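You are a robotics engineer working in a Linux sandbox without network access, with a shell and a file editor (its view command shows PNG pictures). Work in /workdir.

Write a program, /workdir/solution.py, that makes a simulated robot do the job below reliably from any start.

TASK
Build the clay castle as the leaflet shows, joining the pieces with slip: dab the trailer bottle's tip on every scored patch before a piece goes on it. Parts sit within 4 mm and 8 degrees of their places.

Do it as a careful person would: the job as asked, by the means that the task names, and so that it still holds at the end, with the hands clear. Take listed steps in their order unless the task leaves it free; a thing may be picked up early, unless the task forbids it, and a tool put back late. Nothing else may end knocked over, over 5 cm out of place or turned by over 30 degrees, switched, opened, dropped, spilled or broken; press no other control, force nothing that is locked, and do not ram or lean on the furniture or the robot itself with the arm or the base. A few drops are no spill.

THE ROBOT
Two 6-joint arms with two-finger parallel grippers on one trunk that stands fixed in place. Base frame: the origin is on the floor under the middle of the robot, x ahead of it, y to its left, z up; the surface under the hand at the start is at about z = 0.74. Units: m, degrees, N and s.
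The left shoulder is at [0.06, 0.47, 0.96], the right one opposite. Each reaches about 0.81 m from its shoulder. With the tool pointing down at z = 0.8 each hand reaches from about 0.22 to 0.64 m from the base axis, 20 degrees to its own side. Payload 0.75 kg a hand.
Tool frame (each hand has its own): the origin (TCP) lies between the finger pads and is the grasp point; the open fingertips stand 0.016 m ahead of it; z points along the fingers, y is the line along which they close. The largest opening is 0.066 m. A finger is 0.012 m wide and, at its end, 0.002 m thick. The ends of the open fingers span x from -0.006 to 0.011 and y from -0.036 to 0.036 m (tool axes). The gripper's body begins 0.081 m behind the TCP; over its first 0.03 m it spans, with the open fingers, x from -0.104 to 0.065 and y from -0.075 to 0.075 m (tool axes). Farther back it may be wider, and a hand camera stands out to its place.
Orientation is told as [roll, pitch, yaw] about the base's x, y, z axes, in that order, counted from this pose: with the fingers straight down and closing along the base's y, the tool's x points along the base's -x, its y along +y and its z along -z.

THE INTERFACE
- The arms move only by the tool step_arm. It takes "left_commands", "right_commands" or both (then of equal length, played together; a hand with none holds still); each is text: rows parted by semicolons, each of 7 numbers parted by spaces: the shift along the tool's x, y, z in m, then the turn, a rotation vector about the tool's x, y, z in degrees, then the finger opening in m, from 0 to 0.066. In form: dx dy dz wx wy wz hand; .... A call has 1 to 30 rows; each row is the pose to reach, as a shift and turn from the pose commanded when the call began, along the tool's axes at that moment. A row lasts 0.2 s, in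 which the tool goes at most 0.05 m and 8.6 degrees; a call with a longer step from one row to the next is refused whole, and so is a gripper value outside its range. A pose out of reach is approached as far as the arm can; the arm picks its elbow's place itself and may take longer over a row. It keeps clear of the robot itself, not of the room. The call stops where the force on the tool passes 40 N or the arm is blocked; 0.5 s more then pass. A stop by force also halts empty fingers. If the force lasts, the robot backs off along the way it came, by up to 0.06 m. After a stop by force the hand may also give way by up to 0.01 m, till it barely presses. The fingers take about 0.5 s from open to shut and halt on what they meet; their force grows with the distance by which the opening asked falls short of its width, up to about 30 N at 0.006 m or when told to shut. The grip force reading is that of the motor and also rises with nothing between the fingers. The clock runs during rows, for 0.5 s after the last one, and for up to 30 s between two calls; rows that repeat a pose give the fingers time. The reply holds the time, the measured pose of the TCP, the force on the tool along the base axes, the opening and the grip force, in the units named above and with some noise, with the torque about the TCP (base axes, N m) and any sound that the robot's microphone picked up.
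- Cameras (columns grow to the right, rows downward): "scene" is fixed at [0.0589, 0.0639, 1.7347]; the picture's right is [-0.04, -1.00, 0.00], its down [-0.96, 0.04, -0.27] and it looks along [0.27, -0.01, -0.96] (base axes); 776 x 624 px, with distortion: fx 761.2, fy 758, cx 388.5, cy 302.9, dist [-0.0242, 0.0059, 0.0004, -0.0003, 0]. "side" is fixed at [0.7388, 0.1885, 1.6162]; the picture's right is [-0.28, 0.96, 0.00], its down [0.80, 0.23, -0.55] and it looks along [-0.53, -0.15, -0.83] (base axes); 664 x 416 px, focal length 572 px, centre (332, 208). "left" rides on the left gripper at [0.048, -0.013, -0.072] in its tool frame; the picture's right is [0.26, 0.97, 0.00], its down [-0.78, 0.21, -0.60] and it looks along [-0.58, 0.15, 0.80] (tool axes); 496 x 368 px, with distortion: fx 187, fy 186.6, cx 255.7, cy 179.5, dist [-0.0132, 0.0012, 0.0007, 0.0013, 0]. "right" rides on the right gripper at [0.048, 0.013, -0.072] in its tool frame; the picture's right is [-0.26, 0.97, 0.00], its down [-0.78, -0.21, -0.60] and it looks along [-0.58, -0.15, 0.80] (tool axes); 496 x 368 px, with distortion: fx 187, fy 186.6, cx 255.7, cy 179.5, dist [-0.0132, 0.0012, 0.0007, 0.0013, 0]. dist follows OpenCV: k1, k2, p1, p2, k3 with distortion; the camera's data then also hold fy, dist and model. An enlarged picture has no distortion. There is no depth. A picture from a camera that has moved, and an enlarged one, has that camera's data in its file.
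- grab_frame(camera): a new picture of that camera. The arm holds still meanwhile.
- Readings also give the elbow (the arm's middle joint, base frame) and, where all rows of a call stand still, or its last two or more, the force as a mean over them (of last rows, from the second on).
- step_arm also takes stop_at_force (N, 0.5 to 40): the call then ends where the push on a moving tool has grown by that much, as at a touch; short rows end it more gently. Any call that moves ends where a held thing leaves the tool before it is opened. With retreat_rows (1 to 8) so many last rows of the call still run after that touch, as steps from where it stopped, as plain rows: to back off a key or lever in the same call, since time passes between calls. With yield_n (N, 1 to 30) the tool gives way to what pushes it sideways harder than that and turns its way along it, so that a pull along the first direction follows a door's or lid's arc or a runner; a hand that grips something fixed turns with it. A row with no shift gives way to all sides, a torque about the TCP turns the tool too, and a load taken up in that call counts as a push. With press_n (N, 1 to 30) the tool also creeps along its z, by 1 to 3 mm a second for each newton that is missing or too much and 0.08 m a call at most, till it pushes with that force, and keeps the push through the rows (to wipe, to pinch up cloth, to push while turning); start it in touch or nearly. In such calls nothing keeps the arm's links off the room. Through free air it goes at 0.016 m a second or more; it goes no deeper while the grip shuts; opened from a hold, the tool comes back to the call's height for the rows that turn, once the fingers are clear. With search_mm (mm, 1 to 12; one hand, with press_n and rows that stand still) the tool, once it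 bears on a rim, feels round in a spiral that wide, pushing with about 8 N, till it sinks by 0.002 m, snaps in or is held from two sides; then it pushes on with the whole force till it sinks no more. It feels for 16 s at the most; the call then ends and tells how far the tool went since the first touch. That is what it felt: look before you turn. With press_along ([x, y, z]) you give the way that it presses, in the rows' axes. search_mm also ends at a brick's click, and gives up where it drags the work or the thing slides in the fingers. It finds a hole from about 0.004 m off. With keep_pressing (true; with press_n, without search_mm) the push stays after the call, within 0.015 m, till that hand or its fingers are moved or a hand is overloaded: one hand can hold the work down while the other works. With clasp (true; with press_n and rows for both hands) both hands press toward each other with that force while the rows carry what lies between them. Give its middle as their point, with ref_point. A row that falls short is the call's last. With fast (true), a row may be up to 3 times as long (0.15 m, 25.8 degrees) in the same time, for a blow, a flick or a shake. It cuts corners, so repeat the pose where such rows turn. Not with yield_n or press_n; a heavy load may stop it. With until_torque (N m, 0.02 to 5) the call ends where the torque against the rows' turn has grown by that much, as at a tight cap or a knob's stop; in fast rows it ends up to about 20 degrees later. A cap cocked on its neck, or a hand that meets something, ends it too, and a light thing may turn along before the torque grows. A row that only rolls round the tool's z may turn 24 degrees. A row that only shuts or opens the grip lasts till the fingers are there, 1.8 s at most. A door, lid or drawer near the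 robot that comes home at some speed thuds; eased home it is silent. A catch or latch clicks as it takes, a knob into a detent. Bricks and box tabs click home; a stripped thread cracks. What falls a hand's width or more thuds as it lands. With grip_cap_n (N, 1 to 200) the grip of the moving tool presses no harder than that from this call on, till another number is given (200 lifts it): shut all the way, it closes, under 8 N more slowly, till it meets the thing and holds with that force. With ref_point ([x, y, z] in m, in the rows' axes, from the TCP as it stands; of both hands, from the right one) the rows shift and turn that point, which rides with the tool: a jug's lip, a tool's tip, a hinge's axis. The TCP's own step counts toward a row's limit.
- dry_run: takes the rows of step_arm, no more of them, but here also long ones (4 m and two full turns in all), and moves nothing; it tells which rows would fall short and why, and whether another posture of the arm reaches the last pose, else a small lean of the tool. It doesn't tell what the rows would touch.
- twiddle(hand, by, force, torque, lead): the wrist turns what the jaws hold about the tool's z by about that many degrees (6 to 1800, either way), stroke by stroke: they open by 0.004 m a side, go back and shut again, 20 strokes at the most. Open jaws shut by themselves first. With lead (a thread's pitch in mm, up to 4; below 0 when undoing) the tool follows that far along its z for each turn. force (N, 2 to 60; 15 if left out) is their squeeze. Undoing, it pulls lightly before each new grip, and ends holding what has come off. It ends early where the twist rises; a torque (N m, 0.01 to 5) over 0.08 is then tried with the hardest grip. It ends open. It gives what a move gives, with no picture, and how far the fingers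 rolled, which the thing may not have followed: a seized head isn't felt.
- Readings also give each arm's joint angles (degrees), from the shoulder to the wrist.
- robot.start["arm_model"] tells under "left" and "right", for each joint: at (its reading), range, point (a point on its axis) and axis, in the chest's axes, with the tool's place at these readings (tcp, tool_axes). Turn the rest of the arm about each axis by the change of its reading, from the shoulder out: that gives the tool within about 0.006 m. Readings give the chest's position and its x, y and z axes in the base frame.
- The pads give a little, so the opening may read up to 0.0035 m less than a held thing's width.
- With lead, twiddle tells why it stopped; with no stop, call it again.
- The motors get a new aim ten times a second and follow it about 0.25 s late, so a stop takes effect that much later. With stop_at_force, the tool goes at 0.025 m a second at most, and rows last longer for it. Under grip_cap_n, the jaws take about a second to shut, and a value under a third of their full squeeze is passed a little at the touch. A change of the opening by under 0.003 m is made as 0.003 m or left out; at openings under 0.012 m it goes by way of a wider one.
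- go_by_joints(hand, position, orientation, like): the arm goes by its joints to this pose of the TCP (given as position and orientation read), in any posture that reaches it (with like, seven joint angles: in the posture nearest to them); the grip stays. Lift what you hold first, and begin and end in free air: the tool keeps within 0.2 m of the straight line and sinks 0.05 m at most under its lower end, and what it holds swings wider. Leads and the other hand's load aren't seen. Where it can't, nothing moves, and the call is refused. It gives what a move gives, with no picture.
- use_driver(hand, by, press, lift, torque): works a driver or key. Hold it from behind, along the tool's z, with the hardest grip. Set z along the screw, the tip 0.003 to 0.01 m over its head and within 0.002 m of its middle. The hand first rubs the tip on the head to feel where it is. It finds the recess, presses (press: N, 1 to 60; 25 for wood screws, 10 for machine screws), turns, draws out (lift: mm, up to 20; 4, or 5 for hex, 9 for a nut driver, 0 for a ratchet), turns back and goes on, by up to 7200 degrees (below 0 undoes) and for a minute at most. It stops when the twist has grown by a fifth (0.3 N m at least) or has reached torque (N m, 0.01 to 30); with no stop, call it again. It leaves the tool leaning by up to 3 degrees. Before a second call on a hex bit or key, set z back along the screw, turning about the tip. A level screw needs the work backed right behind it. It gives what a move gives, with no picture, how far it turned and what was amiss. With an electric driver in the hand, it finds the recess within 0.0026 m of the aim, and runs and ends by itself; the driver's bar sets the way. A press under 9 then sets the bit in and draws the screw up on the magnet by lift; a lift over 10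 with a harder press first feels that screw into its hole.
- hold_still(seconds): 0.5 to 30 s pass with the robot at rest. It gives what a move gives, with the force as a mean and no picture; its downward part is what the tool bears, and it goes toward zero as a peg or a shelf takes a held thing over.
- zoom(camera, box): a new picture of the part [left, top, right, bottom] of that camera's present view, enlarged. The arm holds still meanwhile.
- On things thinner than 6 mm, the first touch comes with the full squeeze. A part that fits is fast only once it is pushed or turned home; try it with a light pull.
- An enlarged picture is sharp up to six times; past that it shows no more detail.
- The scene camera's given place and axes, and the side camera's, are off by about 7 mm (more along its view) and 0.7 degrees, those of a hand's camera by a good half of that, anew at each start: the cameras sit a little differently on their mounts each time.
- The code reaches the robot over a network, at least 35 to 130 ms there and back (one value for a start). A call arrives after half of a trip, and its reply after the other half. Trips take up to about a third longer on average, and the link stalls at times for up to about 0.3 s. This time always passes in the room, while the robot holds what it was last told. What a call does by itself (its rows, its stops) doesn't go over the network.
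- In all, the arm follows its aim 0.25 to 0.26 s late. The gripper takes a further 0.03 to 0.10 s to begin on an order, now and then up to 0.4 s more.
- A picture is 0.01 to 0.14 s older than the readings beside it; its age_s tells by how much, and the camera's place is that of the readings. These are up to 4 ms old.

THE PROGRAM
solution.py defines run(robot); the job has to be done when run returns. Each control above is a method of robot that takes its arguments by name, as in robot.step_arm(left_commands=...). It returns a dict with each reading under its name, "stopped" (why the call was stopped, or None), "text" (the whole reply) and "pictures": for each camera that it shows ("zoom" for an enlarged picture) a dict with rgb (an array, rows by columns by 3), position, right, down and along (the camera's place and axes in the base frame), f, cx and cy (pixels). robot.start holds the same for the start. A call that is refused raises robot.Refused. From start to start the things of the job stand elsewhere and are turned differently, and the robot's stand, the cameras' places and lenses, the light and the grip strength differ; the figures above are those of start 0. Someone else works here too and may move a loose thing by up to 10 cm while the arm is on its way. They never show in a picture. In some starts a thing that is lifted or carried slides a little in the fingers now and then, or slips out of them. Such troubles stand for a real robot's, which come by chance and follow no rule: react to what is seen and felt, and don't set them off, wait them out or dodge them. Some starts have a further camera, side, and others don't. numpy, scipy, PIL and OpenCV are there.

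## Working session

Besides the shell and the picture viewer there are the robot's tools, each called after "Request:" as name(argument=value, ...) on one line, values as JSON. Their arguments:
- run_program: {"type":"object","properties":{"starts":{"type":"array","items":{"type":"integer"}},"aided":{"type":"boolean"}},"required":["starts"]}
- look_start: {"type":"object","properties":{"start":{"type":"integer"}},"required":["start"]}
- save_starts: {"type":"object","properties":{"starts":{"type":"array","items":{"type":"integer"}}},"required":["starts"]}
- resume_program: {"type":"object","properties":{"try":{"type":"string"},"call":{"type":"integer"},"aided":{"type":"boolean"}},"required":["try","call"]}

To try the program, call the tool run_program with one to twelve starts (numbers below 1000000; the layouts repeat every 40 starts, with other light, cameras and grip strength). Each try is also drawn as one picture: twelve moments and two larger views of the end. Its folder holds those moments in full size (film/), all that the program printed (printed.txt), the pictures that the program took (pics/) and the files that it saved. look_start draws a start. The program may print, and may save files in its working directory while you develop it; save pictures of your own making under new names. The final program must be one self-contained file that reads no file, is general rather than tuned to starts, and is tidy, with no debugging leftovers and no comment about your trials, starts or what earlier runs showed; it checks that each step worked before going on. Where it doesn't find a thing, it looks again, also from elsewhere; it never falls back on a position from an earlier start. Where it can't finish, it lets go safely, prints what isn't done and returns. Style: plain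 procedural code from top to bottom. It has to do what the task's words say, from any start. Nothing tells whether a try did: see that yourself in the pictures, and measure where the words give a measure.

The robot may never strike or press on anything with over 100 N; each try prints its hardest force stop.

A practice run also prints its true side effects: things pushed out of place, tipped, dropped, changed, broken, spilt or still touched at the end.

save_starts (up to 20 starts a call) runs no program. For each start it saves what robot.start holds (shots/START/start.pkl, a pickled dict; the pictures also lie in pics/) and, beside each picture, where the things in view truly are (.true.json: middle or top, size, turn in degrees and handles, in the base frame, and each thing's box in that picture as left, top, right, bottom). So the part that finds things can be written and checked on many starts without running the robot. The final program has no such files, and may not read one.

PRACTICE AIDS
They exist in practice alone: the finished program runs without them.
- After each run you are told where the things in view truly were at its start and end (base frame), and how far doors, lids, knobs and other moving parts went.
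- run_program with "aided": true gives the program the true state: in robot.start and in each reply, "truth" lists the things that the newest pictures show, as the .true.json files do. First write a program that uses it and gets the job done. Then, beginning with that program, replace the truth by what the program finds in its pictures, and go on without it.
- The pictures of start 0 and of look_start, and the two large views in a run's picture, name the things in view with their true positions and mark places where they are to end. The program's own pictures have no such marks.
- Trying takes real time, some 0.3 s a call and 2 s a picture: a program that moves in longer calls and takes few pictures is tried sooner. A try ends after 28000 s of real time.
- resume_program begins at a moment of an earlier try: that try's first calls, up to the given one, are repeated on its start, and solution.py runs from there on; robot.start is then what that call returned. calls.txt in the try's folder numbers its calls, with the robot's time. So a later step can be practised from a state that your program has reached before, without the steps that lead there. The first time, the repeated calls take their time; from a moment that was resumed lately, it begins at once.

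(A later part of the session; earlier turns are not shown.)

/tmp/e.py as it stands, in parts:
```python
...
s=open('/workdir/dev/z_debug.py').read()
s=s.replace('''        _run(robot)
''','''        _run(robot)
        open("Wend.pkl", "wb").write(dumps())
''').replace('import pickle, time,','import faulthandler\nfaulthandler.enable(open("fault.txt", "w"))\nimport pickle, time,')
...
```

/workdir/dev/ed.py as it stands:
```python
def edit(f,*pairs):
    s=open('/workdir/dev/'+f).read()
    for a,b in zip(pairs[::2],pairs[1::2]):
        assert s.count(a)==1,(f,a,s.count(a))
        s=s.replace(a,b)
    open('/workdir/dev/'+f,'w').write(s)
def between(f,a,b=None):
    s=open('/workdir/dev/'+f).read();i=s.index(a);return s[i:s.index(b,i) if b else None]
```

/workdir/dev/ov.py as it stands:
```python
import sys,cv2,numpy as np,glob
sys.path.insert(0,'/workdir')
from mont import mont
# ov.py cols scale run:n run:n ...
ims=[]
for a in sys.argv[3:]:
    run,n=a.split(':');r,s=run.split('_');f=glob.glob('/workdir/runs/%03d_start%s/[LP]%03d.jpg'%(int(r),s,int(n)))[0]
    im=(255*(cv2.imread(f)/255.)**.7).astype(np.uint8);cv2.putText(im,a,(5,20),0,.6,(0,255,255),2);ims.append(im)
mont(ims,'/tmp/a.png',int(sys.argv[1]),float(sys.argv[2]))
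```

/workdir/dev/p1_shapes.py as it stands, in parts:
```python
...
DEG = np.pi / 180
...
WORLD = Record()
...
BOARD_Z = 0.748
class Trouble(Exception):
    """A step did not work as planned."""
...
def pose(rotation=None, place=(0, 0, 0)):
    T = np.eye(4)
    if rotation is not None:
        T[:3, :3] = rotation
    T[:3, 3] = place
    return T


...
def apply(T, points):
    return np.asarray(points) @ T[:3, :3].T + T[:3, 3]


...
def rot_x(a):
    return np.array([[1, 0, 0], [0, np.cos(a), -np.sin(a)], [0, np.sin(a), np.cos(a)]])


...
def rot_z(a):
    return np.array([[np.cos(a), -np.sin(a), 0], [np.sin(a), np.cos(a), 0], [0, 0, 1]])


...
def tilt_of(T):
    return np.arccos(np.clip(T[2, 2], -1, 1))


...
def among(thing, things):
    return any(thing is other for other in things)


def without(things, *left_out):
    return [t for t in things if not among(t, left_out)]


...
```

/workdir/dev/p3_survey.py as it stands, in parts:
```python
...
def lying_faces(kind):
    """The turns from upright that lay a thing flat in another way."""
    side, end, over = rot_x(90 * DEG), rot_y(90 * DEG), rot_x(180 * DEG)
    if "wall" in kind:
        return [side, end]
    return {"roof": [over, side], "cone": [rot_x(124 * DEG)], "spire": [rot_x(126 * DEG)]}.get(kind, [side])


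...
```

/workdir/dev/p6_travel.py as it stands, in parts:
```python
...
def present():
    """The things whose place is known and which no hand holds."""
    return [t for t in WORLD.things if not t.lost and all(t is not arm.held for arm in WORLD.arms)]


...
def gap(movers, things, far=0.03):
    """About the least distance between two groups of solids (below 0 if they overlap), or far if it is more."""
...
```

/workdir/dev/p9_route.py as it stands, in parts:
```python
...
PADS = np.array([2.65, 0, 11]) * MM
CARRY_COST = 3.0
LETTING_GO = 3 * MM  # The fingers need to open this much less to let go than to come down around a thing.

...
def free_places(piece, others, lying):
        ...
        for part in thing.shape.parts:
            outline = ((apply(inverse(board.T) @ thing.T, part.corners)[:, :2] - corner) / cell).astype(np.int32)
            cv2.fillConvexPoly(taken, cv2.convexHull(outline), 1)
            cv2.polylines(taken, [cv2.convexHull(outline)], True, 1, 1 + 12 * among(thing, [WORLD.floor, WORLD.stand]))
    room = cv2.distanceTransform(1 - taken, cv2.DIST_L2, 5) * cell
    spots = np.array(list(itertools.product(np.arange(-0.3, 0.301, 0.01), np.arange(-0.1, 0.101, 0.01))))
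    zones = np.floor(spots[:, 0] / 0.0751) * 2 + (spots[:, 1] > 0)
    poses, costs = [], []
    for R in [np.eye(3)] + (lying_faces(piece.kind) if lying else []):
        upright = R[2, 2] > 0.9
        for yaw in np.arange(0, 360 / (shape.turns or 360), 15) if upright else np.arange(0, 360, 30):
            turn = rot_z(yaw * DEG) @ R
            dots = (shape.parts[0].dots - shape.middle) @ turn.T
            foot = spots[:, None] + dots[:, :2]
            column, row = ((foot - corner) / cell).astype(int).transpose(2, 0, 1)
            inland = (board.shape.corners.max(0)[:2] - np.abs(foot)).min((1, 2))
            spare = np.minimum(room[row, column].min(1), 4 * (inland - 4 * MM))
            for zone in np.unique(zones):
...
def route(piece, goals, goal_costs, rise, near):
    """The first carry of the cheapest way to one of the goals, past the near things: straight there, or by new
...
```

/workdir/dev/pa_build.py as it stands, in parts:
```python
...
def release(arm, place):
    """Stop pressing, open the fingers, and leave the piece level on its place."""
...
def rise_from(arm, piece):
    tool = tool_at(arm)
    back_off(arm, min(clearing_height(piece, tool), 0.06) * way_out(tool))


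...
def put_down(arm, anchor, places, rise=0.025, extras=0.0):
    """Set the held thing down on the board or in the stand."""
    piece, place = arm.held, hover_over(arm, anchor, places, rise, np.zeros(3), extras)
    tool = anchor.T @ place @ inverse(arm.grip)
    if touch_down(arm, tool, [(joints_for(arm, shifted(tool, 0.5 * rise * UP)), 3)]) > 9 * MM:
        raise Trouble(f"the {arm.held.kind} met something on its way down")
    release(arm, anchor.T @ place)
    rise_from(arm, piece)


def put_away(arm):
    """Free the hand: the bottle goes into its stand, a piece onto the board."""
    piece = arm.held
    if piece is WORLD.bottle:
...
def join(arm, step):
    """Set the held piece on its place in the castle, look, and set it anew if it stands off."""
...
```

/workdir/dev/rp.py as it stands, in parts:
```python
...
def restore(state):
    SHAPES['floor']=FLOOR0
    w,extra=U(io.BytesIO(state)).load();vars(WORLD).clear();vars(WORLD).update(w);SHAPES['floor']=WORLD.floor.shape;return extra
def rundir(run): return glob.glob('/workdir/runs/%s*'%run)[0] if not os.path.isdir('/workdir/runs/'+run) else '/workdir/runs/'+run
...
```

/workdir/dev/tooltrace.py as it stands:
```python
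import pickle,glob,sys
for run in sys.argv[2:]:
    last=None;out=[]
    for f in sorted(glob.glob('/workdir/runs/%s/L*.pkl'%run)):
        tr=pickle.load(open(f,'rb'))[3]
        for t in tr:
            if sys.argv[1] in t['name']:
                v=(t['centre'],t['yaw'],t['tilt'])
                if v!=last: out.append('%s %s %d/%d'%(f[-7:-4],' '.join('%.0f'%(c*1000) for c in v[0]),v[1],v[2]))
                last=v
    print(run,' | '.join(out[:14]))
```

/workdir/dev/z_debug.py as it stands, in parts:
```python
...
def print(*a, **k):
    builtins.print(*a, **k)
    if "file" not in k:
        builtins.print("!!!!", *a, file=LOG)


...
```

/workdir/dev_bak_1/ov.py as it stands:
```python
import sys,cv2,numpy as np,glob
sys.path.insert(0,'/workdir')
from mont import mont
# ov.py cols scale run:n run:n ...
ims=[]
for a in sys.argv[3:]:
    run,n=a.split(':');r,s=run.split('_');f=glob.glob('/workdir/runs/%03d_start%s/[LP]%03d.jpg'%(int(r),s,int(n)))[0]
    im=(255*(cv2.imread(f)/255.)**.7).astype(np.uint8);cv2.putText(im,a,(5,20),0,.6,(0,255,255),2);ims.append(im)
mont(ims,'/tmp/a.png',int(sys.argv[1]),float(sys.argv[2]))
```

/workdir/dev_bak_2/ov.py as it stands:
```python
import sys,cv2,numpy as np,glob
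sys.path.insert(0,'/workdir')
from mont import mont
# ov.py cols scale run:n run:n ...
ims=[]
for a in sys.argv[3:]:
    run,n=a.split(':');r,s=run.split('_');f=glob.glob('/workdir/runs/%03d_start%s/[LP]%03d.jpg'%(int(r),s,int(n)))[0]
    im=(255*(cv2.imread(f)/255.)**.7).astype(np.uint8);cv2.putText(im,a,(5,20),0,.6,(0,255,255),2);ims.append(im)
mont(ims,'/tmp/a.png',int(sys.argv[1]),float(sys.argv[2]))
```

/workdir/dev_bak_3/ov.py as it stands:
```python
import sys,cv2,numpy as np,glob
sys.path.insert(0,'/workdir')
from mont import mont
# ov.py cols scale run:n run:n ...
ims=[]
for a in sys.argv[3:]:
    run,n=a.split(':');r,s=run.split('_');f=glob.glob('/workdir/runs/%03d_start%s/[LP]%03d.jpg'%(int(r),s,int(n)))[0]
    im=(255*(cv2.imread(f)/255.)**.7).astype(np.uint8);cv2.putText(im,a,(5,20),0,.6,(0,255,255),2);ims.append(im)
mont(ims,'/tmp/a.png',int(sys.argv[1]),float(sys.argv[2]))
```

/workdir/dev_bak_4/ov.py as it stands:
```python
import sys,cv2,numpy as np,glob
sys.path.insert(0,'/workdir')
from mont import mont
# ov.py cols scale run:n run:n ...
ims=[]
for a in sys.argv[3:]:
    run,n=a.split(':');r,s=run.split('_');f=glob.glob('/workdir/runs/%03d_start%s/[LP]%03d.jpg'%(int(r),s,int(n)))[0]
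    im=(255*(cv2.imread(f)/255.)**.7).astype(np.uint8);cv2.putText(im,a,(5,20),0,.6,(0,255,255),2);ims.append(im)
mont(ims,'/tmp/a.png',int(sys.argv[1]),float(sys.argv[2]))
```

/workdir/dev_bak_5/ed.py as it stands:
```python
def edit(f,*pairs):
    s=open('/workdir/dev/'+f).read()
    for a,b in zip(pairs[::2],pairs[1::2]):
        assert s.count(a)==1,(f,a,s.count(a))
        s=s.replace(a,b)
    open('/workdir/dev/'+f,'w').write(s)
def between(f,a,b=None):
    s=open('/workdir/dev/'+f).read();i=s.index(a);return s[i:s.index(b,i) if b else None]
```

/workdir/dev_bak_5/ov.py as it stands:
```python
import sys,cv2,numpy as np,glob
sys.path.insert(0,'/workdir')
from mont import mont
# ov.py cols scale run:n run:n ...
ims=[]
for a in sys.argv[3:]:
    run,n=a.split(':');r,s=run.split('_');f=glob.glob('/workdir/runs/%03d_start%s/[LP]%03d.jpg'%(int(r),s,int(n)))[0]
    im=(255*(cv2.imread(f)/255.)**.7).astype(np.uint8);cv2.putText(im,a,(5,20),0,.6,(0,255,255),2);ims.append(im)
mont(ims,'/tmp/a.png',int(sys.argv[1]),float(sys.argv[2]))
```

```bash
cd /workdir/dev; export OMP_NUM_THREADS=1; cat > droptest.py <<'EOF'
exec(open('/workdir/dev/rp.py').read())
def job(a):
    run,kind,fi=a
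    restore(open(sorted(glob.glob(rundir(run)+'/W0*.pkl'))[0],'rb').read())
    for t in WORLD.pieces: t.sure=t.known=True
    p=[t for t in WORLD.pieces if t.kind==kind][0];st=[s for r in WORLD.rounds for s in r if s.kind==kind][0]
    WORLD.things=[t for t in WORLD.things if t is p or not among(t,WORLD.pieces) or t.kind in('cone','tower')]
    R0=(lying_faces(kind)+[rot_x(np.pi)])[fi];rng=np.random.default_rng(1);res=[]
    while len(res)<8:
        R=rot_z(rng.uniform(0,6.28))@R0;c=apply(WORLD.board.T,[rng.uniform(-.15,.2),rng.uniform(-.09,.09),0])
        c[2]=BOARD_Z-((p.shape.corners-p.shape.middle)@R[2]).min();p.T=pose(R,c-R@p.shape.middle);p.flat=True
        if gap([p],without(present(),p))<.008: continue
        c=route(p,[WORLD.floor.T@st.place],[0],st.rise,without(present(),p));res.append('%.0f'%c.cost if c else '-')
    return '%s/%d: %s'%(kind,fi,' '.join(res))
if __name__=='__main__':
    from multiprocessing import Pool
    for run in ('040_start111','040_start88'):
        print(run,' | '.join(Pool(2).map(job,[(run,k,i) for k,i in (('cone',0),('spire',0),('roof',0),('roof',1),('turret',0),('turret',1),('tower',1),('gate wall',0),('gate wall',2),('short wall',2))],1)))
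EOF
timeout 570 python3 droptest.py
```

```text
040_start111 cone/0: - - - - - - - - | spire/0: - - - - - - - - | roof/0: - - - - - - - - | roof/1: - - - - - - - - | turret/0: 3 4 3 2 2 3 6 5 | turret/1: 11 9 10 10 9 10 10 9 | tower/1: 9 8 9 9 8 9 8 9 | gate wall/0: 10 10 11 10 11 11 9 9 | gate wall/2: 10 8 9 10 8 8 8 8 | short wall/2: 10 9 9 9 9 9 9 9
040_start88 cone/0: - - - - - - - - | spire/0: - - - - - - - - | roof/0: - - - - - - - - | roof/1: - - - - - - - - | turret/0: 3 3 4 3 6 6 4 6 | turret/1: 9 10 9 9 12 9 9 9 | tower/1: 9 9 8 9 8 9 8 8 | gate wall/0: 14 11 11 10 10 9 9 10 | gate wall/2: 9 10 14 8 10 8 11 8 | short wall/2: 10 10 10 10 10 10 11 11
```

```bash
cd /workdir/dev; export OMP_NUM_THREADS=1; python3 - <<'EOF'
from ed import *
edit('p9_route.py','''    for R in [np.eye(3)] + (lying_faces(piece.kind) if lying else []):
''','''    faces = [rot_x(35 * DEG)] if piece.kind in SELF_RIGHTING else lying_faces(piece.kind)
    for R in [np.eye(3)] + (faces if lying else []):
''','CARRY_COST = 3.0\n','''SELF_RIGHTING = ("cone", "spire")  # Let go on the edge of their foot, these settle upright.
CARRY_COST = 3.0
''')
edit('pa_build.py','''    release(arm, anchor.T @ place)
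    rise_from(arm, piece)

''','''    release(arm, anchor.T @ place)
    piece.lost = piece.kind in SELF_RIGHTING and tilt_of(piece.T) > 20 * DEG
    rise_from(arm, piece)
    if piece.lost:
        raise Trouble(f"the {piece.kind} was stood up and has to be found again")

''')
edit('droptest.py',"(('cone',0),('spire',0),('roof',0),('roof',1),('turret',0),('turret',1),('tower',1),('gate wall',0),('gate wall',2),('short wall',2))","(('cone',0),('spire',0))")
EOF
timeout 570 python3 droptest.py; cat z_resume.py | head -30; cat x3.py | head -20
```

```text
040_start111 cone/0: 8 10 8 7 8 - 10 8 | spire/0: 10 14 9 8 9 - 15 13
040_start88 cone/0: 10 9 10 9 - 9 - 8 | spire/0: 9 11 9 - - - 9 13


def restore_from(robot, path):
    class U(pickle.Unpickler):
        def persistent_load(s, p):
            return {'robot': lambda: robot, 'shape': lambda: SHAPES[p[1]], 'rgb': lambda: None,
                    'fixed': lambda: {'platform': PLATFORM, 'table': TABLE}[p[1]]}[p[0]]()

        def find_class(s, module, name):
            return Record if name in ("Record", "SimpleNamespace") else super().find_class(module, name)
    raw = open(path, "rb").read()
    if "/W" not in path:
        raw = pickle.loads(raw)[0]
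    w, extra = U(io.BytesIO(raw)).load()
    vars(WORLD).clear()
    vars(WORLD).update(w)
    SHAPES["floor"] = WORLD.floor.shape
    return extra


def run(robot):
    robot = DRobot(robot)
    restore_from(robot, "/workdir/runs/033_start66/L023.pkl")
    arm = WORLD.arms[1]
    for step in WORLD.rounds[0] + WORLD.rounds[3][1:]:
        for patch in step.patches:
            dab_patch(arm, patch.spots)
```

```bash
cd /workdir/dev; export OMP_NUM_THREADS=1; python3 - <<'EOF'
from ed import *
edit('p9_route.py','''    faces = [rot_x(35 * DEG)] if piece.kind in SELF_RIGHTING else lying_faces(piece.kind)
''','''    faces = lying_faces(piece.kind) + [rot_x(40 * DEG)] * (piece.kind in SELF_RIGHTING)
''')
edit('pa_build.py','was stood up and has to be found again','was let go leaning and has to be found again')
EOF
timeout 570 python3 droptest.py; cd ..; ./build.sh dev/z_debug.py
(sleep 240; free -m | head -2 > /tmp/mem.txt) >/dev/null 2>&1 &
```

```text
040_start111 cone/0: 7 9 7 7 7 11 9 7 | spire/0: 8 12 7 7 8 12 11 10
040_start88 cone/0: 9 8 9 8 11 8 10 7 | spire/0: 8 10 9 13 11 11 9 11
2691 solution.py
```

Request:
run_program(starts=[112,145,120,41,55,58,63,73,74,76], aided=true)

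```text
start 112: the program ran to its end; ended at 944 s after 509 calls; force stops 0; side effects: scoring tool was pushed out of place; castle side1 is still touched; picture: runs/041_start112/film.png
truly, at the start (base frame, m): castle floor middle [0.514, -0.026, 0.753], turned -176.0 degrees; gate wall middle [0.473, 0.12, 0.776], turned -90.0 degrees; window wall middle [0.545, 0.105, 0.776], turned -90.0 degrees; short wall middle [0.369, 0.126, 0.776], turned -161.0 degrees; round tower middle [0.521, 0.258, 0.783], turned 164.0 degrees; cone roof middle [0.377, -0.178, 0.769], turned -74.0 degrees; short wall middle [0.634, 0.193, 0.757], turned 97.0 degrees; round tower middle [0.416, 0.222, 0.783], turned -91.0 degrees; cone roof middle [0.497, -0.155, 0.769], turned 163.0 degrees; battlement roof middle [0.525, -0.248, 0.758], turned -90.0 degrees; square turret middle [0.377, 0.018, 0.762], turned -23.0 degrees; pyramid spire middle [0.421, -0.328, 0.765], turned -115.0 degrees; slip trailer bottle middle [0.495, -0.355, 0.829], turned -90.0 degrees; trailer stand middle [0.495, -0.355, 0.786], turned -90.0 degrees; clay pieces board middle [0.465, -0.07, 0.744], turned -90.0 degrees; castle leaflet middle [0.722, -0.09, 0.873], turned -90.0 degrees
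truly, at the end (base frame, m): castle floor middle [0.514, -0.025, 0.753], turned -176.0 degrees; gate wall middle [0.453, 0.081, 0.776], turned -135.0 degrees; window wall middle [0.516, -0.054, 0.786], turned -176.0 degrees; short wall middle [0.369, 0.126, 0.776], turned -161.0 degrees; round tower middle [0.521, 0.258, 0.783], turned 164.0 degrees; cone roof middle [0.377, -0.178, 0.769], turned -74.0 degrees; short wall middle [0.55, -0.025, 0.856], turned -85.0 degrees; round tower middle [0.416, 0.222, 0.783], turned -91.0 degrees; cone roof middle [0.497, -0.155, 0.769], turned 163.0 degrees; battlement roof middle [0.525, -0.248, 0.758], turned -90.0 degrees; square turret middle [0.377, 0.018, 0.762], turned -23.0 degrees; pyramid spire middle [0.421, -0.328, 0.765], turned -115.0 degrees; clay pieces board middle [0.465, -0.07, 0.744], turned -90.0 degrees; castle leaflet middle [0.722, -0.09, 0.873], turned -90.0 degrees; right table drawer middle [0.558, 0.035, 0.633], slid to 0.0 (shut 0.0, open 0.32); wire scoring tool middle [0.623, 0.209, 0.746], turned -86.0 degrees
truly, parts that move: right table drawer slides from 0 (shut) to 320 (open) mm: 0 at the start, 0 to 0 on the way, 0 at the end
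304 s: no slip comes onto a patch
388 s: no slip comes onto a patch
469 s: no slip comes onto a patch
550 s: no slip comes onto a patch
752 s: the short wall cannot be set down there as it is held
796 s: the right arm cannot reach there
944 s: the short wall cannot be set down there as it is held

start 145: the program ran to its end; ended at 981 s after 538 calls; force stops 0; side effects: none; picture: runs/041_start145/film.png
truly, at the start (base frame, m): castle floor middle [0.493, -0.026, 0.753], turned 100.0 degrees; gate wall middle [0.423, 0.17, 0.776], turned -90.0 degrees; window wall middle [0.495, 0.155, 0.776], turned -90.0 degrees; short wall middle [0.383, 0.04, 0.776], turned 78.0 degrees; round tower middle [0.494, 0.245, 0.783], turned -56.0 degrees; cone roof middle [0.385, -0.155, 0.769], turned -120.0 degrees; short wall middle [0.308, -0.014, 0.776], turned 132.0 degrees; round tower middle [0.333, 0.058, 0.783], turned 97.0 degrees; cone roof middle [0.312, -0.192, 0.769], turned 82.0 degrees; battlement roof middle [0.475, -0.198, 0.758], turned -90.0 degrees; square turret middle [0.323, 0.155, 0.762], turned -6.0 degrees; pyramid spire middle [0.38, 0.14, 0.765], turned 157.0 degrees; slip trailer bottle middle [0.445, -0.305, 0.829], turned -90.0 degrees; clay pieces board middle [0.415, -0.02, 0.744], turned -90.0 degrees; trailer stand middle [0.445, -0.305, 0.786], turned -90.0 degrees; wire scoring tool middle [0.573, 0.259, 0.746], turned -86.0 degrees
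truly, at the end (base frame, m): castle floor middle [0.492, -0.026, 0.753], turned 101.0 degrees; gate wall middle [0.507, -0.023, 0.786], turned 101.0 degrees; window wall middle [0.462, -0.031, 0.786], turned -79.0 degrees; short wall middle [0.492, -0.064, 0.786], turned 9.0 degrees; round tower middle [0.473, 0.038, 0.794], turned 120.0 degrees; cone roof middle [0.498, -0.096, 0.849], turned -155.0 degrees; short wall middle [0.478, 0.009, 0.786], turned 11.0 degrees; round tower middle [0.498, -0.095, 0.793], turned 139.0 degrees; cone roof middle [0.472, 0.038, 0.85], turned 166.0 degrees; battlement roof middle [0.486, -0.027, 0.823], turned 99.0 degrees; square turret middle [0.486, -0.027, 0.838], turned -169.0 degrees; pyramid spire middle [0.486, -0.028, 0.869], turned -167.0 degrees; slip trailer bottle middle [0.444, -0.306, 0.829], turned -89.0 degrees; black engobe brush middle [0.568, 0.7, 0.746], turned -88.0 degrees; trailer stand middle [0.443, -0.306, 0.786], turned -90.0 degrees; slip brush middle [0.568, 0.47, 0.746], turned -93.0 degrees
truly, parts that move: right table drawer slides from 0 (shut) to 320 (open) mm: 0 at the start, 0 to 0 on the way, 0 at the end
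72 s: the turret is not where the left hand expected it

start 120: the program ran to its end; ended at 1080 s after 578 calls; force stops 0; side effects: none; picture: runs/041_start120/film.png
truly, at the start (base frame, m): castle floor middle [0.365, 0.041, 0.753], turned 0.0 degrees; gate wall middle [0.323, 0.17, 0.776], turned -90.0 degrees; window wall middle [0.395, 0.155, 0.776], turned -90.0 degrees; short wall middle [0.362, 0.317, 0.767], turned 2.0 degrees; round tower middle [0.368, 0.259, 0.783], turned -143.0 degrees; cone roof middle [0.278, -0.085, 0.769], turned -125.0 degrees; short wall middle [0.423, 0.227, 0.776], turned 91.0 degrees; round tower middle [0.29, 0.304, 0.783], turned 139.0 degrees; cone roof middle [0.256, -0.302, 0.769], turned 139.0 degrees; battlement roof middle [0.356, -0.194, 0.758], turned 7.0 degrees; square turret middle [0.221, 0.057, 0.762], turned -169.0 degrees; pyramid spire middle [0.209, -0.015, 0.765], turned -13.0 degrees; clay pieces board middle [0.315, -0.02, 0.744], turned -90.0 degrees; castle leaflet middle [0.572, -0.04, 0.873], turned -90.0 degrees; slip trailer bottle middle [0.345, -0.305, 0.829], turned -90.0 degrees; wire scoring tool middle [0.473, 0.259, 0.746], turned -86.0 degrees
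truly, at the end (base frame, m): castle floor middle [0.365, 0.042, 0.753], turned 0.0 degrees; gate wall middle [0.365, 0.026, 0.786], turned -180.0 degrees; window wall middle [0.365, 0.071, 0.786], turned 180.0 degrees; short wall middle [0.403, 0.049, 0.786], turned -90.0 degrees; round tower middle [0.296, 0.05, 0.794], turned 111.0 degrees; cone roof middle [0.296, 0.051, 0.849], turned -121.0 degrees; short wall middle [0.329, 0.049, 0.786], turned 90.0 degrees; round tower middle [0.433, 0.048, 0.794], turned -143.0 degrees; cone roof middle [0.434, 0.047, 0.849], turned -42.0 degrees; battlement roof middle [0.365, 0.048, 0.823], turned 179.0 degrees; square turret middle [0.366, 0.048, 0.838], turned 179.0 degrees; pyramid spire middle [0.366, 0.049, 0.869], turned 0.0 degrees; slip trailer bottle middle [0.341, -0.307, 0.829], turned -84.0 degrees; black engobe brush middle [0.468, 0.7, 0.746], turned -88.0 degrees; slip brush middle [0.468, 0.47, 0.746], turned -93.0 degrees; trailer stand middle [0.341, -0.307, 0.786], turned -92.0 degrees
728 s: the left arm stopped: out of reach
965 s: the right hand lost its hold

start 41: the program ran to its end; ended at 728 s after 457 calls; force stops 0; side effects: castle deck is still touched; picture: runs/041_start41/film.png
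truly, at the start (base frame, m): castle floor middle [0.526, -0.135, 0.753], turned -90.0 degrees; gate wall middle [0.481, 0.055, 0.776], turned -90.0 degrees; window wall middle [0.553, 0.04, 0.776], turned -90.0 degrees; short wall middle [0.542, 0.105, 0.776], turned 178.0 degrees; round tower middle [0.508, 0.187, 0.783], turned -54.0 degrees; cone roof middle [0.412, -0.27, 0.769], turned -90.0 degrees; short wall middle [0.565, 0.161, 0.776], turned 30.0 degrees; round tower middle [0.399, 0.107, 0.783], turned -91.0 degrees; cone roof middle [0.371, -0.344, 0.769], turned -165.0 degrees; battlement roof middle [0.488, -0.306, 0.758], turned 93.0 degrees; square turret middle [0.442, -0.077, 0.762], turned -34.0 degrees; pyramid spire middle [0.42, -0.147, 0.765], turned 19.0 degrees; clay pieces board middle [0.473, -0.135, 0.744], turned -90.0 degrees; slip trailer bottle middle [0.502, -0.42, 0.829], turned -90.0 degrees; trailer stand middle [0.502, -0.42, 0.786], turned -90.0 degrees; castle leaflet middle [0.716, -0.174, 0.873], turned -90.0 degrees
truly, at the end (base frame, m): castle floor middle [0.523, -0.136, 0.753], turned -89.0 degrees; gate wall middle [0.506, -0.135, 0.786], turned -88.0 degrees; window wall middle [0.553, -0.134, 0.786], turned -89.0 degrees; short wall middle [0.53, -0.099, 0.786], turned -1.0 degrees; round tower middle [0.508, 0.187, 0.783], turned -54.0 degrees; cone roof middle [0.413, -0.269, 0.769], turned -90.0 degrees; short wall middle [0.529, -0.173, 0.786], turned -180.0 degrees; round tower middle [0.4, 0.108, 0.783], turned -91.0 degrees; cone roof middle [0.371, -0.344, 0.769], turned -165.0 degrees; battlement roof middle [0.528, -0.134, 0.853], turned -89.0 degrees; square turret middle [0.442, -0.076, 0.762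], turned -34.0 degrees; pyramid spire middle [0.42, -0.146, 0.765], turned 19.0 degrees; clay pieces board middle [0.473, -0.134, 0.744], turned -90.0 degrees; castle leaflet middle [0.716, -0.174, 0.873], turned -90.0 degrees; slip trailer bottle middle [0.504, -0.42, 0.829], turned -91.0 degrees; trailer stand middle [0.502, -0.419, 0.786], turned -90.0 degrees
458 s: the floor is not where the right hand expected it
492 s: the floor is not where the right hand expected it
527 s: the floor is not where the right hand expected it
563 s: the floor is not where the right hand expected it
659 s: the floor is not where the right hand expected it
694 s: the floor is not where the right hand expected it
728 s: the floor is not where the right hand expected it

start 55: the program ran to its end; ended at 1067 s after 579 calls; force stops 0; side effects: none; picture: runs/041_start55/film.png
truly, at the start (base frame, m): castle floor middle [0.468, -0.02, 0.753], turned -90.0 degrees; gate wall middle [0.423, 0.17, 0.776], turned -90.0 degrees; window wall middle [0.495, 0.155, 0.776], turned -90.0 degrees; short wall middle [0.503, 0.254, 0.776], turned -75.0 degrees; round tower middle [0.385, -0.028, 0.783], turned -151.0 degrees; cone roof middle [0.317, -0.029, 0.769], turned 164.0 degrees; short wall middle [0.385, 0.163, 0.776], turned 79.0 degrees; round tower middle [0.301, 0.036, 0.783], turned -54.0 degrees; cone roof middle [0.326, -0.285, 0.769], turned -50.0 degrees; battlement roof middle [0.508, -0.196, 0.758], turned 162.0 degrees; square turret middle [0.388, 0.293, 0.762], turned -49.0 degrees; pyramid spire middle [0.31, 0.162, 0.765], turned -132.0 degrees; slip trailer bottle middle [0.445, -0.305, 0.829], turned -90.0 degrees; clay pieces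 board middle [0.415, -0.02, 0.744], turned -90.0 degrees; trailer stand middle [0.445, -0.305, 0.786], turned -90.0 degrees; castle leaflet middle [0.672, -0.04, 0.873], turned -90.0 degrees
truly, at the end (base frame, m): castle floor middle [0.458, -0.026, 0.753], turned -89.0 degrees; gate wall middle [0.441, -0.026, 0.787], turned 91.0 degrees; window wall middle [0.488, -0.024, 0.786], turned -88.0 degrees; short wall middle [0.464, -0.063, 0.786], turned -180.0 degrees; round tower middle [0.463, 0.043, 0.794], turned 132.0 degrees; cone roof middle [0.463, 0.043, 0.849], turned -165.0 degrees; short wall middle [0.463, 0.012, 0.786], turned 1.0 degrees; round tower middle [0.465, -0.095, 0.794], turned -99.0 degrees; cone roof middle [0.467, -0.094, 0.849], turned -50.0 degrees; battlement roof middle [0.464, -0.024, 0.824], turned -90.0 degrees; square turret middle [0.464, -0.023, 0.838], turned -178.0 degrees; pyramid spire middle [0.464, -0.025, 0.869], turned -89.0 degrees; slip trailer bottle middle [0.442, -0.305, 0.829], turned -92.0 degrees; trailer stand middle [0.444, -0.305, 0.786], turned -90.0 degrees; slip brush middle [0.568, 0.47, 0.746], turned -93.0 degrees
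truly, parts that move: right table drawer slides from 0 (shut) to 320 (open) mm: 0 at the start, 0 to 0 on the way, 0 at the end
94 s: the spire is not where it seemed to lie

start 58: the program ran to its end; ended at 1091 s after 621 calls; force stops 0; side effects: none; picture: runs/041_start58/film.png
truly, at the start (base frame, m): castle floor middle [0.469, 0.03, 0.753], turned -90.0 degrees; gate wall middle [0.423, 0.22, 0.776], turned -90.0 degrees; window wall middle [0.495, 0.205, 0.776], turned -90.0 degrees; short wall middle [0.403, 0.355, 0.776], turned -150.0 degrees; round tower middle [0.308, 0.243, 0.783], turned 16.0 degrees; cone roof middle [0.364, -0.261, 0.769], turned 170.0 degrees; short wall middle [0.303, 0.091, 0.776], turned 89.0 degrees; round tower middle [0.339, 0.305, 0.783], turned -175.0 degrees; cone roof middle [0.304, -0.159, 0.769], turned 15.0 degrees; battlement roof middle [0.509, -0.128, 0.758], turned -169.0 degrees; square turret middle [0.411, -0.115, 0.762], turned -113.0 degrees; pyramid spire middle [0.399, -0.188, 0.765], turned 19.0 degrees; slip trailer bottle middle [0.445, -0.255, 0.829], turned -90.0 degrees; clay pieces board middle [0.415, 0.03, 0.744], turned -90.0 degrees; trailer stand middle [0.445, -0.255, 0.786], turned -90.0 degrees; wire scoring tool middle [0.573, 0.309, 0.746], turned -86.0 degrees
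truly, at the end (base frame, m): castle floor middle [0.448, 0.026, 0.753], turned -89.0 degrees; gate wall middle [0.432, 0.025, 0.786], turned 91.0 degrees; window wall middle [0.477, 0.027, 0.786], turned -89.0 degrees; short wall middle [0.457, -0.011, 0.786], turned 1.0 degrees; round tower middle [0.452, 0.095, 0.794], turned -129.0 degrees; cone roof middle [0.457, -0.04, 0.849], turned -69.0 degrees; short wall middle [0.453, 0.064, 0.786], turned -179.0 degrees; round tower middle [0.457, -0.04, 0.793], turned 20.0 degrees; cone roof middle [0.454, 0.094, 0.849], turned 10.0 degrees; battlement roof middle [0.457, 0.027, 0.823], turned -89.0 degrees; square turret middle [0.456, 0.026, 0.838], turned -89.0 degrees; pyramid spire middle [0.455, 0.029, 0.869], turned -178.0 degrees; slip brush middle [0.568, 0.52, 0.746], turned -93.0 degrees; black engobe brush middle [0.568, 0.75, 0.746], turned -88.0 degrees; slip trailer bottle middle [0.446, -0.257, 0.829], turned -84.0 degrees; trailer stand middle [0.446, -0.255, 0.786], turned -90.0 degrees
truly, parts that move: right table drawer slides from 0 (shut) to 320 (open) mm: 0 at the start, 0 to 0 on the way, 0 at the end
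482 s: the right hand lost its hold

start 63: the program ran to its end; ended at 1048 s after 566 calls; force stops 0; side effects: none; picture: runs/041_start63/film.png
truly, at the start (base frame, m): castle floor middle [0.373, -0.069, 0.753], turned -91.0 degrees; gate wall middle [0.331, 0.122, 0.776], turned -91.0 degrees; window wall middle [0.403, 0.106, 0.776], turned -91.0 degrees; short wall middle [0.262, -0.006, 0.776], turned 117.0 degrees; round tower middle [0.419, 0.231, 0.783], turned -26.0 degrees; cone roof middle [0.205, -0.203, 0.769], turned -162.0 degrees; short wall middle [0.209, 0.08, 0.776], turned -135.0 degrees; round tower middle [0.271, 0.248, 0.783], turned 104.0 degrees; cone roof middle [0.246, -0.277, 0.769], turned 140.0 degrees; battlement roof middle [0.342, -0.264, 0.758], turned 160.0 degrees; square turret middle [0.211, -0.021, 0.762], turned -22.0 degrees; pyramid spire middle [0.21, -0.115, 0.765], turned 36.0 degrees; slip trailer bottle middle [0.345, -0.353, 0.829], turned -91.0 degrees; trailer stand middle [0.345, -0.353, 0.786], turned -91.0 degrees; castle leaflet middle [0.572, -0.09, 0.873], turned -90.0 degrees; clay pieces board middle [0.32, -0.068, 0.744], turned -91.0 degrees
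truly, at the end (base frame, m): castle floor middle [0.372, -0.067, 0.753], turned -91.0 degrees; gate wall middle [0.357, -0.067, 0.786], turned -91.0 degrees; window wall middle [0.401, -0.068, 0.786], turned -91.0 degrees; short wall middle [0.38, -0.03, 0.786], turned -2.0 degrees; round tower middle [0.381, -0.001, 0.793], turned 144.0 degrees; cone roof middle [0.381, -0.001, 0.849], turned 121.0 degrees; short wall middle [0.378, -0.103, 0.786], turned 178.0 degrees; round tower middle [0.377, -0.136, 0.794], turned -36.0 degrees; cone roof middle [0.378, -0.136, 0.849], turned 136.0 degrees; battlement roof middle [0.379, -0.067, 0.824], turned -91.0 degrees; square turret middle [0.379, -0.067, 0.839], turned -91.0 degrees; pyramid spire middle [0.379, -0.067, 0.87], turned -1.0 degrees; slip trailer bottle middle [0.338, -0.357, 0.829], turned -83.0 degrees; black engobe brush middle [0.468, 0.65, 0.746], turned -88.0 degrees; trailer stand middle [0.338, -0.356, 0.786], turned -93.0 degrees; slip brush middle [0.468, 0.42, 0.746], turned -93.0 degrees

start 73: the program ran to its end; ended at 1168 s after 633 calls; force stops 0; side effects: none; picture: runs/041_start73/film.png
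truly, at the start (base frame, m): castle floor middle [0.424, 0.008, 0.753], turned -89.0 degrees; gate wall middle [0.377, 0.197, 0.776], turned -89.0 degrees; window wall middle [0.449, 0.183, 0.776], turned -89.0 degrees; short wall middle [0.334, 0.097, 0.776], turned -173.0 degrees; round tower middle [0.28, 0.154, 0.783], turned 109.0 degrees; cone roof middle [0.301, -0.205, 0.769], turned 94.0 degrees; short wall middle [0.263, -0.016, 0.776], turned 97.0 degrees; round tower middle [0.397, 0.294, 0.783], turned -64.0 degrees; cone roof middle [0.315, -0.294, 0.769], turned 179.0 degrees; battlement roof middle [0.426, -0.195, 0.758], turned -179.0 degrees; square turret middle [0.311, 0.018, 0.762], turned -26.0 degrees; pyramid spire middle [0.328, -0.064, 0.765], turned 31.0 degrees; slip trailer bottle middle [0.404, -0.278, 0.829], turned -89.0 degrees; clay pieces board middle [0.371, 0.007, 0.744], turned -89.0 degrees; trailer stand middle [0.404, -0.278, 0.786], turned -89.0 degrees; wire scoring tool middle [0.523, 0.259, 0.746], turned -86.0 degrees
truly, at the end (base frame, m): castle floor middle [0.422, 0.009, 0.753], turned -90.0 degrees; gate wall middle [0.407, 0.008, 0.786], turned 91.0 degrees; window wall middle [0.451, 0.01, 0.787], turned 91.0 degrees; short wall middle [0.428, 0.047, 0.786], turned 180.0 degrees; round tower middle [0.428, 0.079, 0.793], turned -149.0 degrees; cone roof middle [0.429, 0.079, 0.849], turned -76.0 degrees; short wall middle [0.43, -0.028, 0.786], turned 179.0 degrees; round tower middle [0.43, -0.057, 0.793], turned -94.0 degrees; cone roof middle [0.429, -0.057, 0.849], turned -47.0 degrees; battlement roof middle [0.428, 0.01, 0.824], turned 90.0 degrees; square turret middle [0.428, 0.01, 0.838], turned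 -90.0 degrees; pyramid spire middle [0.428, 0.009, 0.869], turned 0.0 degrees; black engobe brush middle [0.518, 0.7, 0.746], turned -88.0 degrees; slip brush middle [0.518, 0.47, 0.746], turned -93.0 degrees; slip trailer bottle middle [0.399, -0.282, 0.829], turned -88.0 degrees; trailer stand middle [0.399, -0.28, 0.786], turned -91.0 degrees
312 s: the right hand lost its hold
566 s: the roof is not where the right hand expected it
1091 s: the right hand lost its hold

start 74: the program ran to its end; ended at 1229 s after 657 calls; force stops 0; side effects: none; picture: runs/041_start74/film.png
truly, at the start (base frame, m): castle floor middle [0.518, -0.02, 0.753], turned -90.0 degrees; gate wall middle [0.473, 0.17, 0.776], turned -90.0 degrees; window wall middle [0.545, 0.155, 0.776], turned -90.0 degrees; short wall middle [0.356, -0.107, 0.776], turned 135.0 degrees; round tower middle [0.559, 0.235, 0.783], turned 126.0 degrees; cone roof middle [0.405, -0.155, 0.769], turned -90.0 degrees; short wall middle [0.467, -0.169, 0.776], turned 119.0 degrees; round tower middle [0.534, 0.304, 0.783], turned 167.0 degrees; cone roof middle [0.365, -0.251, 0.769], turned -159.0 degrees; battlement roof middle [0.543, -0.187, 0.758], turned -40.0 degrees; square turret middle [0.363, 0.254, 0.762], turned -22.0 degrees; pyramid spire middle [0.355, 0.19, 0.765], turned -73.0 degrees; slip trailer bottle middle [0.495, -0.305, 0.829], turned -90.0 degrees; trailer stand middle [0.495, -0.305, 0.786], turned -90.0 degrees; clay pieces board middle [0.465, -0.02, 0.744], turned -90.0 degrees; wire scoring tool middle [0.623, 0.259, 0.746], turned -86.0 degrees
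truly, at the end (base frame, m): castle floor middle [0.516, -0.018, 0.753], turned -92.0 degrees; gate wall middle [0.5, -0.017, 0.786], turned -91.0 degrees; window wall middle [0.545, -0.019, 0.786], turned -92.0 degrees; short wall middle [0.523, -0.054, 0.786], turned 179.0 degrees; round tower middle [0.524, 0.049, 0.793], turned -10.0 degrees; cone roof middle [0.524, 0.05, 0.849], turned -107.0 degrees; short wall middle [0.525, 0.018, 0.786], turned -2.0 degrees; round tower middle [0.52, -0.087, 0.794], turned 166.0 degrees; cone roof middle [0.521, -0.086, 0.85], turned -41.0 degrees; battlement roof middle [0.523, -0.018, 0.824], turned 88.0 degrees; square turret middle [0.523, -0.017, 0.839], turned 178.0 degrees; pyramid spire middle [0.523, -0.02, 0.87], turned -1.0 degrees; slip trailer bottle middle [0.497, -0.305, 0.829], turned -91.0 degrees; trailer stand middle [0.494, -0.305, 0.786], turned -90.0 degrees; black engobe brush middle [0.618, 0.7, 0.746], turned -88.0 degrees; slip brush middle [0.618, 0.47, 0.746], turned -93.0 degrees
truly, parts that move: right table drawer slides from 0 (shut) to 320 (open) mm: 0 at the start, 0 to 0 on the way, 0 at the end
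306 s: the short wall cannot be set down there as it is held

start 76: the program ran to its end; ended at 1036 s after 550 calls; force stops 0; side effects: none; picture: runs/041_start76/film.png
truly, at the start (base frame, m): castle floor middle [0.418, -0.02, 0.753], turned -90.0 degrees; gate wall middle [0.373, 0.17, 0.776], turned -90.0 degrees; window wall middle [0.445, 0.155, 0.776], turned -90.0 degrees; short wall middle [0.349, -0.051, 0.776], turned -75.0 degrees; round tower middle [0.273, 0.189, 0.783], turned -131.0 degrees; cone roof middle [0.305, -0.155, 0.769], turned -90.0 degrees; short wall middle [0.285, 0.037, 0.776], turned 142.0 degrees; round tower middle [0.333, 0.289, 0.783], turned 83.0 degrees; cone roof middle [0.344, -0.226, 0.769], turned 107.0 degrees; battlement roof middle [0.455, -0.166, 0.758], turned -177.0 degrees; square turret middle [0.255, -0.285, 0.762], turned -133.0 degrees; pyramid spire middle [0.319, 0.104, 0.765], turned 94.0 degrees; slip trailer bottle middle [0.395, -0.305, 0.829], turned -90.0 degrees; trailer stand middle [0.395, -0.305, 0.786], turned -90.0 degrees; clay pieces board middle [0.365, -0.02, 0.744], turned -90.0 degrees; wire scoring tool middle [0.523, 0.259, 0.746], turned -86.0 degrees
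truly, at the end (base frame, m): castle floor middle [0.414, -0.017, 0.753], turned -90.0 degrees; gate wall middle [0.399, -0.018, 0.786], turned 90.0 degrees; window wall middle [0.444, -0.017, 0.786], turned 90.0 degrees; short wall middle [0.42, 0.021, 0.786], turned 0.0 degrees; round tower middle [0.421, 0.051, 0.794], turned 111.0 degrees; cone roof middle [0.422, 0.051, 0.849], turned -151.0 degrees; short wall middle [0.421, -0.054, 0.786], turned 180.0 degrees; round tower middle [0.42, -0.085, 0.794], turned -113.0 degrees; cone roof middle [0.42, -0.084, 0.849], turned 46.0 degrees; battlement roof middle [0.421, -0.018, 0.824], turned 90.0 degrees; square turret middle [0.421, -0.018, 0.838], turned 180.0 degrees; pyramid spire middle [0.422, -0.018, 0.869], turned 0.0 degrees; slip trailer bottle middle [0.393, -0.308, 0.829], turned -87.0 degrees; slip brush middle [0.518, 0.47, 0.746], turned -93.0 degrees; trailer stand middle [0.393, -0.307, 0.786], turned -91.0 degrees; wooden spoon middle [0.562, 0.4, 0.747], turned -89.0 degrees
```

```bash
cd /workdir/runs; cat /tmp/mem.txt | tail -1; grep -B4 -m2 "floor is not where" 041_start41/log.txt | cut -c1-200; grep -B13 -m1 "no slip" 041_start112/log.txt | cut -c1-150; cd ../dev; python3 score.py 41 | cut -c1-200
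```

```text
Mem:            3984        1955        1651          13         634        2029
[  453 c267 p91]     settle miss [ 0.4 -0.7 -0.2][ 0.2 -0.4 -0. ] F [2.0, 0.0, 4.8]
[  454 c268 p91]     fingers 0.0 -> 57.4
[  455 c269 p91] join roof
[  458 c271 p92] L83 r q0.82/0.28 0.3s tool[-0.2 0.1 -0.3][-0. -0. 0.] floor(12,1.00,0.00)[0. 0. 0.][0. 0. 0.] held(563)[-0.2 -0.8 0.2][-0.6 -0.3 -0.1] true-mine [0.7 0.1 1.5]
!!!! 458 s: the floor is not where the right hand expected it
--
[  485 c292 p103]     settle miss [ 0.2 -0.  0.6][ 0.3 0.2 -0.3] F [1.5, 1.0, 4.1]
[  486 c293 p103]     fingers 0.0 -> 57.4
[  487 c294 p103] join roof
[  492 c296 p104] L88 r q0.72/0.28 0.3s tool[-0.2 -0.2 -0.5][-0.1 -0. -0. ] floor(8,1.00,0.00)[0. 0. 0.][0. 0. 0.] held(563)[ 0.4 -0.7 -0.5][ 1.1 0.3 -0.1] true-mine [0.3 0.6 0.8]
!!!! 492 s: the floor is not where the right hand expected it
[  281 c128 p41] L32 r q0.90/0.92 0.1s tool[-0.1 -0.1 -0.2][-0.1 -0.1 -0. ] held(273)[-0.1 0. -0.1][-0.1 -0.1 -0.3] true-mine [3.2 0.6 0.3]
[  284 c129 p41]     settle touch miss [ 0.6 -1.2 1.6][-0.1 -0.2 0.1] F [-2.9, -3.6, 2.5]
[  287 c130 p41]     settle touch miss [-0.7 -0.  1.2][ 0.1 -0.3 0.4] F [0.0, -0.2, 4.6]
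[  291 c133 p42] L33 r q0.86/0.99 0.2s tool[0.4 0.1 0.2][ 0.2 0.1 -0. ] held(279)[0.1 0. 0. ][0. 0.1 0.2] true-mine [3.1 0.3 0.2]
[  291 c133 p42]   is_bare -> BARE 0.0s
[  291 c133 p42]   is_bare -> BARE 0.0s
[  294 c134 p42]     settle miss [ 0.1 -0.5 0.6][-0.1 -0.4 0.3] F [-0.8, -0.9, 1.0]
[  294 c135 p43] L34 r q0.91/0.93 0.2s tool[-0.2 -0.2 -0.1][-0.1 -0.1 0.1] held(270)[-0.1 0. -0. ][ 0.1 -0.1 0.2] true-mine [4.2 0.4 0. ]
[  297 c136 p43]     settle touch miss [1.6 0.7 2.5][ 0.4 -0.4 0.1] F [1.5, 0.1, 3.9]
[  300 c137 p43]     settle touch miss [-0. -0.7 2.1][ 0.3 -0.1 -0. ] F [0.8, 0.1, 3.7]
[  304 c140 p44] L35 r q0.83/1.02 0.2s tool[0.4 0.1 0.2][ 0.1 0.1 -0.1] held(279)[ 0.2 0. -0. ][-0.1 0.1 -0.1] true-mine [ 3.2  0.6 -0.3]
[  304 c140 p44]   is_bare -> BARE 0.0s
[  304 c140 p44]   is_bare -> BARE 0.0s
!!!! 304 s: no slip comes onto a patch
041_start112 11 max 327.8 mm 41 deg tilt 1 | gate(53.5,-94.5,-10.0) shor(97.1,-167.2,-10.0) roun(41.6,-288.3,-10.0) cone(79.0,136.6,-80.0) shor(1.1,-4.0,70.0) roun(12.2,-259.7,-10.0) cone(-42.3,122.0,
041_start120 11 max 2.6 mm 1 deg tilt 1 | roun(-0.7,1.5,1.0) cone(-0.7,2.5,-0.0)
041_start145 11 max 2.1 mm 2 deg tilt 2 | wind(0.8,1.9,0.0) roun(-1.9,-0.1,1.0) cone(-1.6,1.0,-0.0) cone(-1.7,0.9,1.0)
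041_start41 11 max 255.6 mm 35 deg tilt 1 | gate(-1.3,-1.5,0.0) wind(-1.5,1.5,0.0) roun(-254.9,-15.9,-10.0) cone(62.8,-118.8,-80.0) roun(-177.8,-125.2,-10.0) cone(137.0,-162.1,-80.0) batt(-1.9,-1.5,30
041_start55 11 max 2.9 mm 1 deg tilt 1 | gate(-0.3,-1.5,1.0) wind(-1.5,1.5,0.0) batt(-1.9,-0.5,1.0) squa(-2.9,-0.4,-0.0)
041_start58 11 max 2.9 mm 1 deg tilt 1 | shor(0.2,1.9,0.0) cone(-2.2,1.3,-0.0) roun(-2.2,1.3,0.0) batt(-0.8,2.5,-0.0) pyra(-2.9,0.6,-0.0)
041_start63 11 max 2.5 mm 1 deg tilt 2 | roun(2.2,1.3,0.0) cone(2.2,1.3,-0.0)
041_start73 11 max 2.7 mm 1 deg tilt 2 | roun(-2.3,1.5,0.0) cone(-2.3,0.5,-0.0)
041_start74 11 max 2.2 mm 1 deg tilt 1 | shor(-1.3,1.8,0.0) pyra(1.8,0.6,1.0)
041_start76 11 max 1.8 mm 0 deg tilt 1 | pyra(1.0,1.5,-0.0)
```

```bash
cd /workdir/dev; export OMP_NUM_THREADS=1; grep -n "dab_patch\|pick bottle" ../runs/041_start112/log.txt | cut -c1-110 | head -8; grep -o "true-mine.*" ../runs/041_start112/log.txt | sed -n 5,16p | tr '\n' ' '; python3 ov.py 3 0.85 41_41:83 41_112:30 41_112:32 41_112:33 41_112:35 41_112:28
```

```text
83:[  236 c108 p36] pick bottle right tilt 20 at [ 480.3 -365.9  760. ] cost 0.1
88:[  253 c114 p37] dab_patch [-30.8  22.   10. ] grip 20 in view True
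124:[  325 c156 p53] pick bottle right tilt 20 at [ 480.6 -365.5  760. ] cost 0.1
130:[  336 c162 p54] dab_patch [-30.8  22.   10. ] grip 19 in view True
166:[  409 c204 p70] pick bottle right tilt 20 at [ 479.4 -366.1  760. ] cost 0.1
171:[  418 c209 p71] dab_patch [-30.8  22.   10. ] grip 20 in view True
207:[  490 c251 p87] pick bottle right tilt 20 at [ 480.5 -365.2  760.1] cost 0.1
212:[  499 c256 p88] dab_patch [-30.8  22.   10. ] grip 20 in view True
true-mine [-0.3  0.5  1.8] true-mine [ 3.4  0.5 -0.4] true-mine [3.7 0.5 0.4] true-mine [ 3.6  0.2 -0.4] true-mine [3.2 0.6 0.3] true-mine [3.1 0.3 0.2] true-mine [4.2 0.4 0. ] true-mine [ 3.2  0.6 -0.3] true-mine [-0.1 -0.2  0. ] true-mine [ 3.2 -0.5  0.1] true-mine [ 3.9 -1.  -0.1] true-mine [ 4.  -0.7 -0.1] 
```

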